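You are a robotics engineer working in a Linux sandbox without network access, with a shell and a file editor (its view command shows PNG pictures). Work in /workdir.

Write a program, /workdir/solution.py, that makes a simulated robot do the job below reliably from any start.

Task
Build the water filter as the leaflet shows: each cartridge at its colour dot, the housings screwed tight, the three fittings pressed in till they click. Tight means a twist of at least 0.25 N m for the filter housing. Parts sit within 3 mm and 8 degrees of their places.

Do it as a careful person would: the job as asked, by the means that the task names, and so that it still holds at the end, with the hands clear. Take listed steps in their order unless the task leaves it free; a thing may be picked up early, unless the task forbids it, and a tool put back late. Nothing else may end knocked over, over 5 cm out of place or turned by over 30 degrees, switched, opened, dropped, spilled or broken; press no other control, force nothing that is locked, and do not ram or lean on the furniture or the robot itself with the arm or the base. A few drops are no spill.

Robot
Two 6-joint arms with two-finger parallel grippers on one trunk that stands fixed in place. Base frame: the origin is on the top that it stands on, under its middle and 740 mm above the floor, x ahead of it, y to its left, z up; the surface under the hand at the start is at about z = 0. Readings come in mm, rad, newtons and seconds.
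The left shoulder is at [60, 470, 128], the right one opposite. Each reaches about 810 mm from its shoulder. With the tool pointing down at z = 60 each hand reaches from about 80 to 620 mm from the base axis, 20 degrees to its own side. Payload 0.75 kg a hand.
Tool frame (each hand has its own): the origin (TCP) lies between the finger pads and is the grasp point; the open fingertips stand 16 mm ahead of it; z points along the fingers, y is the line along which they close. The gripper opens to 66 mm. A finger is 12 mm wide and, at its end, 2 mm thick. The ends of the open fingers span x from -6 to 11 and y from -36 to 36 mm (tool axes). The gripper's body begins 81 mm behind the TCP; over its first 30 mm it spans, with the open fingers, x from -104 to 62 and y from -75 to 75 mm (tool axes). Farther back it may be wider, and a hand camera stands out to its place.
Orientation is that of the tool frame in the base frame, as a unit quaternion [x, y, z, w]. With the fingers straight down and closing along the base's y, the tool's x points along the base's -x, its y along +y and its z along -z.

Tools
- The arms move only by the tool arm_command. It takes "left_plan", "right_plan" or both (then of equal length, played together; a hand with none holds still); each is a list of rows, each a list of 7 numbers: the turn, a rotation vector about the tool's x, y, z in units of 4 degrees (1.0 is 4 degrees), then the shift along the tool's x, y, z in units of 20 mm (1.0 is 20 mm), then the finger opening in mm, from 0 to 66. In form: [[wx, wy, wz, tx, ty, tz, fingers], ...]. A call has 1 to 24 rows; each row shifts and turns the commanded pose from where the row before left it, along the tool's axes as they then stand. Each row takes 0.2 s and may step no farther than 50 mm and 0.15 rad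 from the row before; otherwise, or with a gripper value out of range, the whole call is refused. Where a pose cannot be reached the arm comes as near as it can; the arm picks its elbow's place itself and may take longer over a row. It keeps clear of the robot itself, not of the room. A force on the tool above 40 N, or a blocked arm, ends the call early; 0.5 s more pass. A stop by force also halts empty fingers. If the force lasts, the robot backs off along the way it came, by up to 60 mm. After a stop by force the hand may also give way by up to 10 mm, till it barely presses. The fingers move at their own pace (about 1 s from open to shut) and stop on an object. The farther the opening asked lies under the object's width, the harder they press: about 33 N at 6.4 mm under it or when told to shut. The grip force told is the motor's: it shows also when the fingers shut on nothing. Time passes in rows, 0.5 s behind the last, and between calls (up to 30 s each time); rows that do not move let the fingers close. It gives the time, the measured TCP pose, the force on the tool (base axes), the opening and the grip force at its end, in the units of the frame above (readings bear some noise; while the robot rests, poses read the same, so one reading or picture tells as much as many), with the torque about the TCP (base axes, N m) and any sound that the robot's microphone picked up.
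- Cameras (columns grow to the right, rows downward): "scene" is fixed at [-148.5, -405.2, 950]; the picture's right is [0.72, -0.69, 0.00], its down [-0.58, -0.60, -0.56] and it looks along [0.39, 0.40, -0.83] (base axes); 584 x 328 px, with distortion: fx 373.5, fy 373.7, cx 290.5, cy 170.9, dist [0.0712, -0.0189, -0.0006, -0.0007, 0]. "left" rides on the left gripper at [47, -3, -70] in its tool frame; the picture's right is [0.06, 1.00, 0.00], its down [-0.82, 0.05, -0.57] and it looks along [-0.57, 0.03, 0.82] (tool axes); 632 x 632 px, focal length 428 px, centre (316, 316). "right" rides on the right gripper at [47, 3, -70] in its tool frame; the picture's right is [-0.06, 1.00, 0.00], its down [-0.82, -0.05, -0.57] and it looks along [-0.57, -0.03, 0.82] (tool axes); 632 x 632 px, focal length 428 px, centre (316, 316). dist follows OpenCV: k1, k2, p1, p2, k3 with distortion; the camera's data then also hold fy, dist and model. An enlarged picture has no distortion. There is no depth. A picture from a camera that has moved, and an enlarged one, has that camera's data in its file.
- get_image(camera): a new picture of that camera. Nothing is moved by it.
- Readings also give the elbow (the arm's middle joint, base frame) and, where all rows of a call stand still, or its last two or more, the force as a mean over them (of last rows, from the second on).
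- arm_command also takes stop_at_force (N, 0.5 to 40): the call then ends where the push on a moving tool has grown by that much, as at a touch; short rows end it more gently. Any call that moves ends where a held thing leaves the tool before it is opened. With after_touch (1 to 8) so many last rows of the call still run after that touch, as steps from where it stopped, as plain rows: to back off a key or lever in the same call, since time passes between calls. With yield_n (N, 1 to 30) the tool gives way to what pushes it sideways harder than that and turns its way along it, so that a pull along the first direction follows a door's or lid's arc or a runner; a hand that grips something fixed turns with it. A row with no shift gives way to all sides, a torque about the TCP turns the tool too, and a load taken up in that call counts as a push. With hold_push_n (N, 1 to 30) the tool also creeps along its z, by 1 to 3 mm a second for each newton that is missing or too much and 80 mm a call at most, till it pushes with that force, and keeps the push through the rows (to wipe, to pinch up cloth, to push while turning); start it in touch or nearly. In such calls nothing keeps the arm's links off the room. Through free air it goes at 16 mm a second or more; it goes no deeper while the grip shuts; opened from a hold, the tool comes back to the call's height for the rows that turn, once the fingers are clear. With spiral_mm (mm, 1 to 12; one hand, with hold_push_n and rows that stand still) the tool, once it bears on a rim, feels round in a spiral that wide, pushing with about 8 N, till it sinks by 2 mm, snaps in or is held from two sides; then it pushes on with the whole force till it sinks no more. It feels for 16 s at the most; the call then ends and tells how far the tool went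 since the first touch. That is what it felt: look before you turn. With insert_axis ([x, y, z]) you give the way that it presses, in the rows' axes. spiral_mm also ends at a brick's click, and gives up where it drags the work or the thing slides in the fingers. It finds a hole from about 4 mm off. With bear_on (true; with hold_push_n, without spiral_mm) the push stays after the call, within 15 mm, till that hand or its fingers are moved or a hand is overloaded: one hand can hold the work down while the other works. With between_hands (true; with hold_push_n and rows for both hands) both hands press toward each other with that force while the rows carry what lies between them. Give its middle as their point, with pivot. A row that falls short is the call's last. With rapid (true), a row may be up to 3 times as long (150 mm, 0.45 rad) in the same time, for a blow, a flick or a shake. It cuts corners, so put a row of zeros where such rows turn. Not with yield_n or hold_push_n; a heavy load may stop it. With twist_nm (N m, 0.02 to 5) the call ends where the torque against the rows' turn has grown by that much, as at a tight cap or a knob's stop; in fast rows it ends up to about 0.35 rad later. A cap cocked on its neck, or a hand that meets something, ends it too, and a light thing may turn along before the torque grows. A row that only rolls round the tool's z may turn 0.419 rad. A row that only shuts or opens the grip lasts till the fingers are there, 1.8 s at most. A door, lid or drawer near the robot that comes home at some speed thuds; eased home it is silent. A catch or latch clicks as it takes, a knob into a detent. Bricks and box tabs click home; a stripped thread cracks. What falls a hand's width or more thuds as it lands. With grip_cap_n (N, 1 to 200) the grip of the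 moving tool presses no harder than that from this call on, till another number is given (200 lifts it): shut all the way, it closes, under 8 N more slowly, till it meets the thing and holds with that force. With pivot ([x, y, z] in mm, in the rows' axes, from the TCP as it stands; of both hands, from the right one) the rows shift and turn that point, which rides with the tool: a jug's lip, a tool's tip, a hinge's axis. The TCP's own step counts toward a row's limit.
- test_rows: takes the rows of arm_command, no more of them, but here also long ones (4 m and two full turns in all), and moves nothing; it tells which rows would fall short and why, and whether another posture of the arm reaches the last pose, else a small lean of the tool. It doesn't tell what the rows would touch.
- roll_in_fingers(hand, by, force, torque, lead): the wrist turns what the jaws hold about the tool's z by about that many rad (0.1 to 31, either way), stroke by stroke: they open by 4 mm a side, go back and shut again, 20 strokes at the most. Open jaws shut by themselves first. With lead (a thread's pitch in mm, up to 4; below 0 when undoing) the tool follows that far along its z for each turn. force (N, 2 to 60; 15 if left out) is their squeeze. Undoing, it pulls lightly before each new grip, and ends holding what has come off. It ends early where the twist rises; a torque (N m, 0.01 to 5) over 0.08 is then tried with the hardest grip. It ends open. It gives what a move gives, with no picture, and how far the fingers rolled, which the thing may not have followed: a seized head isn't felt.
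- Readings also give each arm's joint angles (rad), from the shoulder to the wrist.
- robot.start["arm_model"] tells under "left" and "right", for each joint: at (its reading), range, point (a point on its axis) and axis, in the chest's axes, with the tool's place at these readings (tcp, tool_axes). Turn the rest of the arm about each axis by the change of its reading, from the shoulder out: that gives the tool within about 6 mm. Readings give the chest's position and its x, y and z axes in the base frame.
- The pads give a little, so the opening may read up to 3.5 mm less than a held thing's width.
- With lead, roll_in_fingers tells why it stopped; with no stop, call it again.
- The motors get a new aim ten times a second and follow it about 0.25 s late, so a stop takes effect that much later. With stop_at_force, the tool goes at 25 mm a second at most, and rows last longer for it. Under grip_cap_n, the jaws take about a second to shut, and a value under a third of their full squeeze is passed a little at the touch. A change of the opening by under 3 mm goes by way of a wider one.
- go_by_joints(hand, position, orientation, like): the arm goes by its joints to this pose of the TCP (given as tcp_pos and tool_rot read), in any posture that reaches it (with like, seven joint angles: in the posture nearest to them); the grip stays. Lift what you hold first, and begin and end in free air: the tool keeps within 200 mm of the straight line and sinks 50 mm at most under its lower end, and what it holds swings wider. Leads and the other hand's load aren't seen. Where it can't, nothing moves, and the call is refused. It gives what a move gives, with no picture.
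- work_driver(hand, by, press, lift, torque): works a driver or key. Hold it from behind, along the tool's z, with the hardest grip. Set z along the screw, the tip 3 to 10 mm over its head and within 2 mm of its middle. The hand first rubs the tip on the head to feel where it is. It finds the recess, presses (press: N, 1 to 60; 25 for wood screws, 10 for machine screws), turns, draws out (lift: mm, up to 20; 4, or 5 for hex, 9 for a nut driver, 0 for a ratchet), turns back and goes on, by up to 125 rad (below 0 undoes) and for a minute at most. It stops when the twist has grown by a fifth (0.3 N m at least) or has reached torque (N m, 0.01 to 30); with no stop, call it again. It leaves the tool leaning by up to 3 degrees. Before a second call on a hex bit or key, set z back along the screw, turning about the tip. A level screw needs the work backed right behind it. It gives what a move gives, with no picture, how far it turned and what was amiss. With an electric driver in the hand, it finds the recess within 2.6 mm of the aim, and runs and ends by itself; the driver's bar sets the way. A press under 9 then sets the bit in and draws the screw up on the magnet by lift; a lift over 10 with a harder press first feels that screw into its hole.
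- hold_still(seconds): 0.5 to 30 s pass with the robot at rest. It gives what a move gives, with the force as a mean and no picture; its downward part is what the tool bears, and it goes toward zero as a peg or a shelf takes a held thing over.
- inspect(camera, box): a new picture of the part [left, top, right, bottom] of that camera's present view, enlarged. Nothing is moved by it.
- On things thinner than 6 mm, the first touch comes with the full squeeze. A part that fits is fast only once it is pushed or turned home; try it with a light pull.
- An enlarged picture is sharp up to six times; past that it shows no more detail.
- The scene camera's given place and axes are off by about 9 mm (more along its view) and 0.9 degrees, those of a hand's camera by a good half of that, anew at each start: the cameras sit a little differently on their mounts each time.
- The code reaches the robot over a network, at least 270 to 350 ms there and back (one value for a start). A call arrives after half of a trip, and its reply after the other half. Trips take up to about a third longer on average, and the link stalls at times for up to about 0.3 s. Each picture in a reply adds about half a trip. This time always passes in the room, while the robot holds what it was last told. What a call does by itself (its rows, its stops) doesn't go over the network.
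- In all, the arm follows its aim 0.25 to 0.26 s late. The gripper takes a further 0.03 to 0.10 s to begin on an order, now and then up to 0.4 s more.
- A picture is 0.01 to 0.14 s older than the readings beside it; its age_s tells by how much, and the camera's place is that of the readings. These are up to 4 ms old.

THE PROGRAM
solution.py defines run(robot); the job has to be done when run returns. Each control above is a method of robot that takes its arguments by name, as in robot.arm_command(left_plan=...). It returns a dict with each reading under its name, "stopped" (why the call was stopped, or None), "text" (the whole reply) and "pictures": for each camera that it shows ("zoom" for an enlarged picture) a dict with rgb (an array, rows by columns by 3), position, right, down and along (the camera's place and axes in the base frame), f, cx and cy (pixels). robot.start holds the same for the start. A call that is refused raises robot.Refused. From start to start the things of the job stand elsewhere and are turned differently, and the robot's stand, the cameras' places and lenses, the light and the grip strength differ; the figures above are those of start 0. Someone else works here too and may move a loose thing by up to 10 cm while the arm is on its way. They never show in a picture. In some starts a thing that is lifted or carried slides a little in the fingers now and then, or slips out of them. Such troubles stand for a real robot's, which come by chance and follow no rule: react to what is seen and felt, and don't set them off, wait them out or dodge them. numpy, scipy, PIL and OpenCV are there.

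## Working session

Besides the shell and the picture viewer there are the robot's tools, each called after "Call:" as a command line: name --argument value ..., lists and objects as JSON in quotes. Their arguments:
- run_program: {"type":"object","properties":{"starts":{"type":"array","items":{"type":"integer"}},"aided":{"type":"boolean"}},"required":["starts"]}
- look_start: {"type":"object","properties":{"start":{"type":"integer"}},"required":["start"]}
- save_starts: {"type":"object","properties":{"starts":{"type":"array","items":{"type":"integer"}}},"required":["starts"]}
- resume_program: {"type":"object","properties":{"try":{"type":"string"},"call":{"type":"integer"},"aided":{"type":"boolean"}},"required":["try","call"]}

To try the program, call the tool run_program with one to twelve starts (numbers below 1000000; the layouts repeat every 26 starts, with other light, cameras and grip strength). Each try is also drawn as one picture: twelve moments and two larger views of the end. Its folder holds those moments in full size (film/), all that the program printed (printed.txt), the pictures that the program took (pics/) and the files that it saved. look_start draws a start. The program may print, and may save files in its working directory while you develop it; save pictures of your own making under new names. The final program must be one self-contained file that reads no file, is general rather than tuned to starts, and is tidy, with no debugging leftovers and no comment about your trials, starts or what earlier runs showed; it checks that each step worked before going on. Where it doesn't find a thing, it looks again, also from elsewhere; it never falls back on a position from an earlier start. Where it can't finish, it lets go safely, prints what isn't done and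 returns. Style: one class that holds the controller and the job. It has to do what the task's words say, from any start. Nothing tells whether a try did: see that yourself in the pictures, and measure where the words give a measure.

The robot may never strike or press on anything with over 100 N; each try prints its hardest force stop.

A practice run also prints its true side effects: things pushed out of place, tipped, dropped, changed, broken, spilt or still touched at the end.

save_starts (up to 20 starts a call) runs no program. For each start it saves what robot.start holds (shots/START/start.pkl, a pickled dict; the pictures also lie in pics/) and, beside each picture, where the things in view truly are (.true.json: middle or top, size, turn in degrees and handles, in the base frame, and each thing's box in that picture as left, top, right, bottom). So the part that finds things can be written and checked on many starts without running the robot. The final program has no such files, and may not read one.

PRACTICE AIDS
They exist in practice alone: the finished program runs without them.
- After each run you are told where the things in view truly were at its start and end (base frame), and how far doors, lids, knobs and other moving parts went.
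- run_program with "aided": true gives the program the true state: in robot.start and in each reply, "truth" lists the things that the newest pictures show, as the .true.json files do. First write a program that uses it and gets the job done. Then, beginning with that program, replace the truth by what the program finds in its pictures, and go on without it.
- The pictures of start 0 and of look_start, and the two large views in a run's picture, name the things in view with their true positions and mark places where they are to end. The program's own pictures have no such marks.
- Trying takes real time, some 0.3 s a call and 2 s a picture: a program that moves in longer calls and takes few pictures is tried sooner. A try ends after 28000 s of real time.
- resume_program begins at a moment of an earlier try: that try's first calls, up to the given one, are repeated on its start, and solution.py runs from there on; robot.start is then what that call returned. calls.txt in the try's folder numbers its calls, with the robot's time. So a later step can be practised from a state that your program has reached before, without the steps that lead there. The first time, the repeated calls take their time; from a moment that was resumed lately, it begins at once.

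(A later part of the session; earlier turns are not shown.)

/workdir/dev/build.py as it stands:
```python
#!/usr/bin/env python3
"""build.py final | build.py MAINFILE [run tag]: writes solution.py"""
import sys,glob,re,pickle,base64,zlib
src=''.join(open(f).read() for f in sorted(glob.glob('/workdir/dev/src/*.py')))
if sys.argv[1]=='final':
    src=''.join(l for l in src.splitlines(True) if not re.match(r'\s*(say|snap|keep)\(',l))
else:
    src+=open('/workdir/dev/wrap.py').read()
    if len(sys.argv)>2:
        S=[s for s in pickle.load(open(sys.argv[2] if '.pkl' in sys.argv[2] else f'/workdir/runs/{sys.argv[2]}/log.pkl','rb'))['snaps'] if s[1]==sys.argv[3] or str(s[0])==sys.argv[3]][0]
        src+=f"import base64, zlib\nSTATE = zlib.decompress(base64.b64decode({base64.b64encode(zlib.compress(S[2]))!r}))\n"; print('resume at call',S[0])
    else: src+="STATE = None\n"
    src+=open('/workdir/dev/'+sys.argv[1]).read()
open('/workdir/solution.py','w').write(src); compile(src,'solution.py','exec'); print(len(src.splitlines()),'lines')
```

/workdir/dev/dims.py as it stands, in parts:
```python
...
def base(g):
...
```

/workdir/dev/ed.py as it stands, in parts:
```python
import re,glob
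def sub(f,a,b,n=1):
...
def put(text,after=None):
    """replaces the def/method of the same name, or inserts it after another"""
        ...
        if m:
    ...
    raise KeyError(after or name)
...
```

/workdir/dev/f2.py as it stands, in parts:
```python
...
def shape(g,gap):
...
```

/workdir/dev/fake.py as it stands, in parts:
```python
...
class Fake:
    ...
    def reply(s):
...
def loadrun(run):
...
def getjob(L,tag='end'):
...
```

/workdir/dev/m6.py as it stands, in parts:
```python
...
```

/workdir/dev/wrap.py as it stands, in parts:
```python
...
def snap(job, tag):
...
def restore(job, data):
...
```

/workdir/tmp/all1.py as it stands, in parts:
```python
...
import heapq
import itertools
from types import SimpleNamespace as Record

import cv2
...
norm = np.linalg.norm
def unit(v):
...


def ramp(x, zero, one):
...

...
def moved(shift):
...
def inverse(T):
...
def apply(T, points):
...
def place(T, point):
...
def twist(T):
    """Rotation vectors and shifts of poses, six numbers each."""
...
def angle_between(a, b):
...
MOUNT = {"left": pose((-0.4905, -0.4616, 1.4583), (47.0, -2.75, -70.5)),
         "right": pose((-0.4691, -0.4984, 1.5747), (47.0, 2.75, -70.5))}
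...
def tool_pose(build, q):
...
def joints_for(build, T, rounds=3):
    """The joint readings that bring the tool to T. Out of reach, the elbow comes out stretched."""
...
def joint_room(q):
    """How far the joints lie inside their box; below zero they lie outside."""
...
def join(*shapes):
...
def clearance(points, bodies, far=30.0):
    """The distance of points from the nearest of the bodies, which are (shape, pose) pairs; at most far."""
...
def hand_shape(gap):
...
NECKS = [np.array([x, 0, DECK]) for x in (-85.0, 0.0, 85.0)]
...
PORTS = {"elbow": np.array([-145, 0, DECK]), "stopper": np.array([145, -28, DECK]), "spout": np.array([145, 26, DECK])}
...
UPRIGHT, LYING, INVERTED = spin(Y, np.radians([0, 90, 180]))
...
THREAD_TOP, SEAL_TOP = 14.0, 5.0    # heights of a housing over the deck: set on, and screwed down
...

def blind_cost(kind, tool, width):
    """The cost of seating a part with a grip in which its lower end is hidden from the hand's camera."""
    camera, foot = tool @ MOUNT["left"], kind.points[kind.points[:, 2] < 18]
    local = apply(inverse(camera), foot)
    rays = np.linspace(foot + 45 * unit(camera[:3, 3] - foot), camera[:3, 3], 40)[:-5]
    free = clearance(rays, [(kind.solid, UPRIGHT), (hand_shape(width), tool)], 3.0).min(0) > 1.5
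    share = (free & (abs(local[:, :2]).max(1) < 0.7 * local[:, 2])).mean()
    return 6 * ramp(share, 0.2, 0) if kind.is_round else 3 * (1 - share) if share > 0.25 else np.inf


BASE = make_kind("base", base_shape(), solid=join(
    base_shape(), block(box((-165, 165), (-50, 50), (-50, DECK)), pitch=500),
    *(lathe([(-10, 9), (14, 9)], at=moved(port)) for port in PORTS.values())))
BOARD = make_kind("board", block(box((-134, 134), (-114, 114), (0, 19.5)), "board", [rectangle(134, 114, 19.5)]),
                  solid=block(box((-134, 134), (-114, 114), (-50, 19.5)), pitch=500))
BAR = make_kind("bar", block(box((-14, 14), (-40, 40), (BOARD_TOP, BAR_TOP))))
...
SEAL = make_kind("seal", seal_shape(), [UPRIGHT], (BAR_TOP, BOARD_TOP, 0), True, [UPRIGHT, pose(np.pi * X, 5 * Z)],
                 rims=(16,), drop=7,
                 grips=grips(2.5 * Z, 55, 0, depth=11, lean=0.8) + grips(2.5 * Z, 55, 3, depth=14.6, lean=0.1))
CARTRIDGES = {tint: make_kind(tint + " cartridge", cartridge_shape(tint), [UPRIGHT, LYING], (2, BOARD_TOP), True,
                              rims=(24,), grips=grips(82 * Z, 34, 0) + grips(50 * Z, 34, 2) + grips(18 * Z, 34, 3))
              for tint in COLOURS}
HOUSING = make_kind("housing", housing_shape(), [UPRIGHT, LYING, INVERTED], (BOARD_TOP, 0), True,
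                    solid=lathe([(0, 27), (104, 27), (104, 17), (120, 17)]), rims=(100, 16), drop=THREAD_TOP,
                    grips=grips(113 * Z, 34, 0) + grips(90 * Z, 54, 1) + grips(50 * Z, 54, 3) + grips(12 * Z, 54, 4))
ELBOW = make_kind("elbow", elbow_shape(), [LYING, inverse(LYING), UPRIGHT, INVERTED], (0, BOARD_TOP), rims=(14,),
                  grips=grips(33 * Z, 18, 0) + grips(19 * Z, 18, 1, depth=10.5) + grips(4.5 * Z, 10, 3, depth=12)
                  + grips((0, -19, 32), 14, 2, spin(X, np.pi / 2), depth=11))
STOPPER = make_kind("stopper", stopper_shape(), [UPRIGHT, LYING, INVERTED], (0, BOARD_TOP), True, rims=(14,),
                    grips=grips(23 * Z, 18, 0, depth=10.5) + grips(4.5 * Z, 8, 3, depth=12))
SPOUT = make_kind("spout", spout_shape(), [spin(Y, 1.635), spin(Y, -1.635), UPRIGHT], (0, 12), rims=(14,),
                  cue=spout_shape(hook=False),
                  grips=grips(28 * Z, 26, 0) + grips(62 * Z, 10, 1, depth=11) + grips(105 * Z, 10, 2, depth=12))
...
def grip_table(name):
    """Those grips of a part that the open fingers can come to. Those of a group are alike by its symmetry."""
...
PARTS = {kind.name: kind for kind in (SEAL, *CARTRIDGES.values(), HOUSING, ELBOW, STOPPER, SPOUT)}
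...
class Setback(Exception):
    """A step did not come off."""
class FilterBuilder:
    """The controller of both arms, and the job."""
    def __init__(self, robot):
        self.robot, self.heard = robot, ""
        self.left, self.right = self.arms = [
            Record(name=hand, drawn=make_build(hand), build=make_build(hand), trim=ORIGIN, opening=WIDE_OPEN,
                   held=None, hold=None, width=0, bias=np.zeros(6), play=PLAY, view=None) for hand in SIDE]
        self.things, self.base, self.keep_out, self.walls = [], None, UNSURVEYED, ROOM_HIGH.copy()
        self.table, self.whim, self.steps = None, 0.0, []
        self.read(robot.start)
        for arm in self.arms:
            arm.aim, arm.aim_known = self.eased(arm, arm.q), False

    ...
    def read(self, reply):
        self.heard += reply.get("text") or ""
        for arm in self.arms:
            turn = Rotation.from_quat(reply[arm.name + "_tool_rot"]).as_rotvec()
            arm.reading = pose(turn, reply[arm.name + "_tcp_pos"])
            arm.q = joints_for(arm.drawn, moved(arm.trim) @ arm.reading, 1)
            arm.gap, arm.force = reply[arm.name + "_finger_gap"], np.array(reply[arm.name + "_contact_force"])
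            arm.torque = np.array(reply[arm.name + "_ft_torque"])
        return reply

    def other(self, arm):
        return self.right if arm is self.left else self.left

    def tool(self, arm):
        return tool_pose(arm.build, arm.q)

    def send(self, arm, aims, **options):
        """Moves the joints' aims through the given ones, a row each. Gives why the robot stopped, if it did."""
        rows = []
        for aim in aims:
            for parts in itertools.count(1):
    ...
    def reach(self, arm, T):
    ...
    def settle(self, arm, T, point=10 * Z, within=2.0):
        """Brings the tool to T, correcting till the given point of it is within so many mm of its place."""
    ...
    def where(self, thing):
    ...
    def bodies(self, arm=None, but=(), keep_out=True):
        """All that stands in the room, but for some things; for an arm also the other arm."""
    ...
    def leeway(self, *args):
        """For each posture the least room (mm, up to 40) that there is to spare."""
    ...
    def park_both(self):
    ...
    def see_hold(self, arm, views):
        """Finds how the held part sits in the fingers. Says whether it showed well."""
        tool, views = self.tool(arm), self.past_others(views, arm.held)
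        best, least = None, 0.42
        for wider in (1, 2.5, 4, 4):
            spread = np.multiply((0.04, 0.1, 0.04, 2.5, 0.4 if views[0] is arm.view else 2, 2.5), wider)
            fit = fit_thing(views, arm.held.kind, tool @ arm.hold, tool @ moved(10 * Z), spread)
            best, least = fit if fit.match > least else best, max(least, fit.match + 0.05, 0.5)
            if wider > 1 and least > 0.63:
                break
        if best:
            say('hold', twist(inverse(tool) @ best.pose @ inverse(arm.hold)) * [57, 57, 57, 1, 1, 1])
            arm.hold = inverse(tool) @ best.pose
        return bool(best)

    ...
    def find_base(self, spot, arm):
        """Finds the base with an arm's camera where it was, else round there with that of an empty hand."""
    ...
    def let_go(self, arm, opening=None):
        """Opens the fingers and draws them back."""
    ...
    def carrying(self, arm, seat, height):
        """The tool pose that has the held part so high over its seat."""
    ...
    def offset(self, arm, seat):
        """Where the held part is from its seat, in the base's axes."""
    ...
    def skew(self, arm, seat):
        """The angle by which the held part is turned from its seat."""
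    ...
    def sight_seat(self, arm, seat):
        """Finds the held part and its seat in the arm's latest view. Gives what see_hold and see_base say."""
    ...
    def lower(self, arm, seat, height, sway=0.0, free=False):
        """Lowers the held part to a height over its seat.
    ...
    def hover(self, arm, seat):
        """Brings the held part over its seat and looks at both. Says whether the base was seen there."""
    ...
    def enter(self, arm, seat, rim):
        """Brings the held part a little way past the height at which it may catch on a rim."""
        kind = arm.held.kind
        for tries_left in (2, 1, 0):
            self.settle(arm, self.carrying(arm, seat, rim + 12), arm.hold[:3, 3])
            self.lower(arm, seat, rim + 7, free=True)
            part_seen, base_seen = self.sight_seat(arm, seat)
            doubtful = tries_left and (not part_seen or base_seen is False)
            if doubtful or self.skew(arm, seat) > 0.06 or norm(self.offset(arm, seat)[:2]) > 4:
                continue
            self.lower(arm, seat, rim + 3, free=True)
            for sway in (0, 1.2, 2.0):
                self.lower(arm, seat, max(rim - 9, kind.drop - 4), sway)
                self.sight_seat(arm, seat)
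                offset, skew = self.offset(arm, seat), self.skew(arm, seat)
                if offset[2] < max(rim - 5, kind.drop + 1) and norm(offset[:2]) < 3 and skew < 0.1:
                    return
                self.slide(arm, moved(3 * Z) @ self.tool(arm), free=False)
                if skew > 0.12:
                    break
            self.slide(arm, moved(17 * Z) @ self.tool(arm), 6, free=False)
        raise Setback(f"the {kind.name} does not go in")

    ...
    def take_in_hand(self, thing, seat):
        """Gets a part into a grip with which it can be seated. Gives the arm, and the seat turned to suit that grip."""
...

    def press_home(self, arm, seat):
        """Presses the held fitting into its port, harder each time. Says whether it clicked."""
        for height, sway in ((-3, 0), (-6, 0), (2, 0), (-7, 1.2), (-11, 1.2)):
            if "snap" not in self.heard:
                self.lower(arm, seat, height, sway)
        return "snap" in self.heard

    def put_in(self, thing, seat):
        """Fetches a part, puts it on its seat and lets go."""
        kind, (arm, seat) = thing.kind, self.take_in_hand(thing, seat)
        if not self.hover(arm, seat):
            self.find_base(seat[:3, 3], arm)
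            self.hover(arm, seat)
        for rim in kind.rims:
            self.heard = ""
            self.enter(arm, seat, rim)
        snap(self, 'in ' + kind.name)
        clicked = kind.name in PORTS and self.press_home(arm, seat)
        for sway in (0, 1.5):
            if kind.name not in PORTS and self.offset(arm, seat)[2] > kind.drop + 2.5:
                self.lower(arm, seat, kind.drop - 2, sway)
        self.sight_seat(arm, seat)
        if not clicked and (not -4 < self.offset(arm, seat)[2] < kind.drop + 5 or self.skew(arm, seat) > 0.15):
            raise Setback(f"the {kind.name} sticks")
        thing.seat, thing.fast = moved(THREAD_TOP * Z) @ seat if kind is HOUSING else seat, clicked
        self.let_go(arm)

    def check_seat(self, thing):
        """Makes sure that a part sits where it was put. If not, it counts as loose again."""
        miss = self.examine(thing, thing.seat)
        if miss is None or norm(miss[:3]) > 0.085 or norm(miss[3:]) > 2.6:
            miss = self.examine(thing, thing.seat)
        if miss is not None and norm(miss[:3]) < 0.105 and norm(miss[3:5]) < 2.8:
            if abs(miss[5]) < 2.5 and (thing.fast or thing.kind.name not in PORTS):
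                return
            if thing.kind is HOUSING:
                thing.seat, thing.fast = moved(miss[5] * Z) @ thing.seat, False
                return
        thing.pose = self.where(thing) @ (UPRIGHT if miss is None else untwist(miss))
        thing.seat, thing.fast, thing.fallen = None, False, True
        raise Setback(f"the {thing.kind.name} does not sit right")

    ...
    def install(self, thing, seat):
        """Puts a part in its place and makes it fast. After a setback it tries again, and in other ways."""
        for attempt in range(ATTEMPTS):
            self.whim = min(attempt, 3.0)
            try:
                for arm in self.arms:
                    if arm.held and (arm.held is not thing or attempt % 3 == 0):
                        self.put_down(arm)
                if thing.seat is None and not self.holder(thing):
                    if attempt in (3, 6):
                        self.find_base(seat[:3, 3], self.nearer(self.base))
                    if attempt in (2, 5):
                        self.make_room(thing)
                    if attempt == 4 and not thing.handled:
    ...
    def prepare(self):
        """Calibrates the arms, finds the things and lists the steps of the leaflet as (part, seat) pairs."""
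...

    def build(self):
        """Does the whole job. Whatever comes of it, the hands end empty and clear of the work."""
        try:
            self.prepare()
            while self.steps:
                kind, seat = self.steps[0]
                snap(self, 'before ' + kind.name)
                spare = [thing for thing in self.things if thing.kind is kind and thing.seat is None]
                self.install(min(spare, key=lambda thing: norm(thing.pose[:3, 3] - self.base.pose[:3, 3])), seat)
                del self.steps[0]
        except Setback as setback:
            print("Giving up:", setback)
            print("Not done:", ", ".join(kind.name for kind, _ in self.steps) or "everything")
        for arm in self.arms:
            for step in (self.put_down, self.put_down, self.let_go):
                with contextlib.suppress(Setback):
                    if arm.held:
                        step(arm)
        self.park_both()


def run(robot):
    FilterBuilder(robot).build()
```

```bash
cd /workdir/dev; cat > p6.py <<'E'
from ed import *
sub('a_','import itertools\n','import itertools\nimport re\n')
sub('e_','''        self.robot, self.heard = robot, ""
''','''        self.robot = robot
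''')
sub('e_','''        self.heard += reply.get("text") or ""
''','')
sub('e_','''            arm.torque = np.array(reply[arm.name + "_ft_torque"])
        return reply
''','''            arm.torque = np.array(reply[arm.name + "_ft_torque"])
        for sound in re.findall(r"\\b(snap|pop)\\b", reply.get("text") or ""):
            self.note_catch(sound == "snap")
        return reply

    def note_catch(self, taken):
        """A fitting's catch snaps as it takes and pops as it gives. Notes that for the fitting nearest to a hand."""
        tips = np.array([place(self.tool(arm), 10 * Z) for arm in self.arms])
        fittings = [thing for thing in self.things if thing.kind.name in PORTS and thing.fast != taken]
        rooms = [clearance(tips, [(thing.kind.solid, self.where(thing))], 300.0).min() for thing in fittings]
        if fittings:
            fittings[np.argmin(rooms)].fast = taken
''')
put('''
    def press_home(self, arm, seat):
        """Presses the held fitting into its port, harder each time, till it clicks."""
        for height, sway in ((-3, 0), (-6, 0), (2, 0), (-7, 1.2), (-11, 1.2)):
            if not arm.held.fast:
                self.lower(arm, seat, height, sway)
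''')
put('''
    def put_in(self, thing, seat):
        """Fetches a part, puts it on its seat and lets go."""
        kind, (arm, seat) = thing.kind, self.take_in_hand(thing, seat)
        if not self.hover(arm, seat):
            self.find_base(seat[:3, 3], arm)
            self.hover(arm, seat)
        thing.fast = False
        for rim in kind.rims:
            self.enter(arm, seat, rim)
        snap(self, 'in ' + kind.name)
        if kind.name in PORTS:
            self.press_home(arm, seat)
        for sway in (0, 1.5):
            if kind.name not in PORTS and self.offset(arm, seat)[2] > kind.drop + 2.5:
                self.lower(arm, seat, kind.drop - 2, sway)
        self.sight_seat(arm, seat)
        if not thing.fast and (not -4 < self.offset(arm, seat)[2] < kind.drop + 5 or self.skew(arm, seat) > 0.15):
            raise Setback(f"the {kind.name} sticks")
        thing.seat = moved(THREAD_TOP * Z) @ seat if kind is HOUSING else seat
        self.let_go(arm)
''')
sub('i_','thing.seat, thing.fast, thing.fallen = None, False, True','thing.seat, thing.fallen = None, True')
sub('h_','''        for tries_left in (2, 1, 0):
            self.settle(arm, self.carrying''','''        for tries_left in (2, 1, 0):
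            if self.leeway(arm, self.reach(arm, self.carrying(arm, seat, kind.drop)), arm.gap, self.bodies(arm)) < -3:
                raise Setback(f"the {kind.name} has shifted in the fingers")
            self.settle(arm, self.carrying''')
sub('h_','''                if offset[2] < max(rim - 5, kind.drop + 1) and norm(offset[:2]) < 3 and skew < 0.1:''',
 '''                if arm.held.fast or offset[2] < max(rim - 5, kind.drop + 1) and norm(offset[:2]) < 3 and skew < 0.1:''')
sub('f_','if wider > 1 and least > 0.63:','if wider > 1 and least > 0.63 and best.quality > 0.65:')
sub('c_','''    return 6 * ramp(share, 0.2, 0) if kind.is_round else 3 * (1 - share) if share > 0.25 else np.inf
''','''    end_on = 3 * ramp(angle_between(camera[:3, 3], Z), 0.35, 0.15) * (kind.shape.high[2] > 18)
    return end_on + (6 * ramp(share, 0.2, 0) if kind.is_round else 3 * (1 - share) if share > 0.25 else np.inf)
''')
sub('i_','''            self.whim = min(attempt, 3.0)
''','''            self.whim = min(attempt, 3.0)
            self.left.aim_known = self.right.aim_known = False    # rounding errors add up over many rows
''')
put('''
    def placed(self):
        """The parts that are in their places, and fast there if they are to be."""
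        return [thing for thing in self.things
                if thing.seat is not None and (thing.fast or thing.kind.name not in ("housing", *PORTS))]

    def open_steps(self):
        return [(kind, seat) for kind, seat in self.steps
                if not any(thing.kind is kind and norm((thing.seat - seat)[:2, 3]) < 1 for thing in self.placed())]
''',after='prepare')
put('''
    def build(self):
        """Does the whole job. Whatever comes of it, the hands end empty and clear of the work."""
        try:
            self.prepare()
            for _ in range(len(self.steps) + len(PORTS)):    # a fitting may come loose again
                for kind, seat in self.open_steps()[:1]:
                    snap(self, 'before ' + kind.name)
                    spare = [thing for thing in self.things
                             if thing.kind is kind and not any(thing is other for other in self.placed())]
                    self.install(min(spare, key=lambda thing: norm((thing.pose - self.base.pose)[:3, 3])), seat)
        except Setback as setback:
            print("Giving up:", setback)
        for arm in self.arms:
            for step in (self.put_down, self.put_down, self.put_down, self.let_go):
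                with contextlib.suppress(Setback):
                    if arm.held:
                        step(arm)
        self.park_both()
        undone = ", ".join(kind.name for kind, _ in self.open_steps()) if self.steps else "everything"
        print(f"Not done: {undone}" if undone else "The filter is built.")
''')
E
python p6.py; grep -n "heard" src/*.py; cat > u15.py <<'E'
from fake import *
for n in PARTS:
    t=grip_table(n); print(n,np.unique(np.round(t.blind_costs),return_counts=True))
for run,c in(('031_start70',661),('031_start59',204),('031_start62',182)):
    job=getjob(loadrun(run),c); a=[x for x in job.arms if x.held][0]; seats=job.steps[0][1]@a.held.kind.symmetries
    seat=min(seats,key=lambda s:norm(twist(inverse(job.carrying(a,s,0))@job.tool(a))[:3]))
    print(blind_cost(a.held.kind,inverse(a.hold),a.width),job.leeway(a, job.reach(a, job.carrying(a, seat, a.held.kind.drop)), a.gap, job.bodies(a)))
lw={}
for d in sorted(glob.glob('/workdir/runs/03[01]_*')):
    L=loadrun(os.path.basename(d))
    for s in L['snaps']:
        if s[1].startswith('in '):
            job=FilterBuilder(Fake()); restore(job,s[2]); a=[x for x in job.arms if x.held][0]; seats=job.steps[0][1]@a.held.kind.symmetries
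            seat=min(seats,key=lambda s:norm(twist(inverse(job.carrying(a,s,0))@job.tool(a))[:3])); q=joints_for(a.build, job.carrying(a, seat, a.held.kind.drop))
            lw.setdefault(s[1].split()[-1],[]).append((job.leeway(a,q,a.gap,job.bodies(a))[0],joint_room(q)))
for k,v in lw.items(): print(k,np.sort(np.array(v)[:,0])[:5],np.array(v)[:,1].min().round(2))
E
python u15.py
```

```text
seal (array([0.]), array([384]))
orange cartridge (array([0., 1., 2., 3., 4., 5., 6., 7., 8., 9.]), array([900,  66,  35,  12,  15,  22, 394,  23,  63,   6]))
black cartridge (array([0., 1., 2., 3., 4., 5., 6., 7., 8., 9.]), array([900,  66,  35,  12,  15,  22, 394,  23,  63,   6]))
green cartridge (array([0., 1., 2., 3., 4., 5., 6., 7., 8., 9.]), array([900,  66,  35,  12,  15,  22, 394,  23,  63,   6]))
housing (array([0., 1., 2., 3., 4., 5., 6., 9.]), array([738,  58, 103,  27,  15,  33, 346, 144]))
elbow (array([ 0.,  1.,  2.,  3., inf]), array([737, 177,  82,  25, 115]))
stopper (array([0., 2., 3.]), array([832,  48,  24]))
spout (array([ 0.,  1.,  2.,  3.,  4.,  5., inf]), array([362,  41, 130,  19,  16,  19, 457]))
0.0 [8.85]
5.5 [40.]
0.0 [-6.66]
seal [-2.94 -1.69 -1.07  0.1   0.26] 0.3
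cartridge [14.56 15.4  15.69 15.7  16.38] 0.25
housing [0.3  0.51 1.46 8.46 8.53] 0.02
elbow [5.1  5.64 8.06 8.52 8.65] -0.03
stopper [-1.1  -0.73 -0.18  0.45  0.7 ] 0.08
spout [3.36 3.59 3.91 4.25 4.72] -0.03
```

```bash
cd /workdir/dev; cat > p7.py <<'E'
from ed import *
sub('h_','self.bodies(arm)) < -3:','self.bodies(arm)) < -4.5:')
put('''
def blind_cost(kind, tool, width):
    """The cost of seating a part with a grip in which its lower end, or what lies under that, is hidden."""
    camera, foot = tool @ MOUNT["left"], kind.points[kind.points[:, 2] < 18]

    def in_view(points, skipped):
        local = apply(inverse(camera), points)
        rays = np.linspace(points + skipped * unit(camera[:3, 3] - points), camera[:3, 3], 40)[:-5]
        free = clearance(rays, [(kind.solid, UPRIGHT), (hand_shape(width), tool)], 3.0).min(0) > 1.5
        return (free & (abs(local[:, :2]).max(1) < 0.7 * local[:, 2])).mean()

    share, beneath = in_view(foot, 45), in_view(foot[::3] * (1.3, 1.3, 0) - 7 * Z, 0)
    cost = 6 * ramp(share, 0.2, 0) if kind.is_round else 3 * (1 - share) if share > 0.25 else np.inf
    return cost + 3 * ramp(beneath, 0.5, 0.15)
''')
E
python p7.py; sed -i '/^lw=/,$d' u15.py; time python u15.py | grep -v "^[bg]"; cat > u16.py <<'E'
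from fake import *
lw={}
for d in sorted(glob.glob('/workdir/runs/03[01]_*')):
    L=loadrun(os.path.basename(d))
    for s in L['snaps']:
        if s[1].startswith('in '):
            job=FilterBuilder(Fake()); restore(job,s[2]); a=[x for x in job.arms if x.held][0]
            lw.setdefault(s[1].split()[-1],[]).append(blind_cost(a.held.kind,inverse(a.hold),a.width))
for k,v in lw.items(): print(k,np.unique(np.round(v),return_counts=True))
E
python u16.py
```

```text
seal (array([0., 1.]), array([320,  64]))
orange cartridge (array([0., 1., 2., 3., 4., 5., 6., 7., 8., 9.]), array([486, 236,  81, 176,  29,  38,  58,  68,  92, 272]))
housing (array([0., 1., 2., 3., 4., 5., 6., 7., 8., 9.]), array([437, 190,  84, 135,  22,  52,  20,  20,  41, 463]))
elbow (array([ 0.,  1.,  2.,  3.,  4.,  5., inf]), array([667, 165,  42,  86,  33,  28, 115]))
stopper (array([0., 1., 2., 3.]), array([780,  27,  25,  72]))
spout (array([ 0.,  1.,  2.,  3.,  4.,  5., inf]), array([197,  49, 122, 134,  37,  48, 457]))
3.0 [8.85]
5.071428571428571 [40.]
0.49450549450549464 [-6.66]
seal (array([0., 1.]), array([29, 31]))
cartridge (array([0., 1., 2., 3., 6., 7., 8., 9.]), array([ 7, 26,  6, 17,  1,  1,  1,  1]))
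housing (array([0., 1., 2., 3., 4., 5., 6., 7., 8., 9.]), array([ 9, 15,  7, 18,  3,  3,  2,  1,  1,  1]))
elbow (array([0., 1., 3.]), array([11,  1,  7]))
stopper (array([0., 3.]), array([13,  7]))
spout (array([0., 3., 5.]), array([10,  9,  2]))
real	0m35.657s
user	1m8.443s
sys	0m0.696s
```

```bash
cd /workdir/dev; cat > u17.py <<'E'
from fake import *
L=loadrun('031_start62'); job=getjob(L,'before spout')
job.steps=list(zip([SEAL]*3+list(CARTRIDGES.values())+[HOUSING]*3+[ELBOW,STOPPER,SPOUT], moved(NECKS * 3 + list(PORTS.values()))))
print([k.name for k,_ in job.open_steps()])
for x in job.arms: job.robot.T[x.name]=tool_pose(x.drawn,x.q)
r=job.robot.reply(); r['text']='clock: 3\nheard: pop\n'; job.read(r); print([k.name for k,_ in job.open_steps()])
r['text']='heard: thud, snap'; job.read(r); print([k.name for k,_ in job.open_steps()])
FilterBuilder.prepare=lambda s:0; FilterBuilder.park=lambda s,a:0
def inst(s,t,seat): print('install',t.kind.name); t.seat=seat; t.fast=True
FilterBuilder.install=inst; r['text']='heard: pop'; job.read(r); job.build()
E
python u17.py; python build.py m6.py
```

```text
['spout']
['stopper', 'spout']
['spout']
install stopper
install spout
The filter is built.
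2048 lines
```

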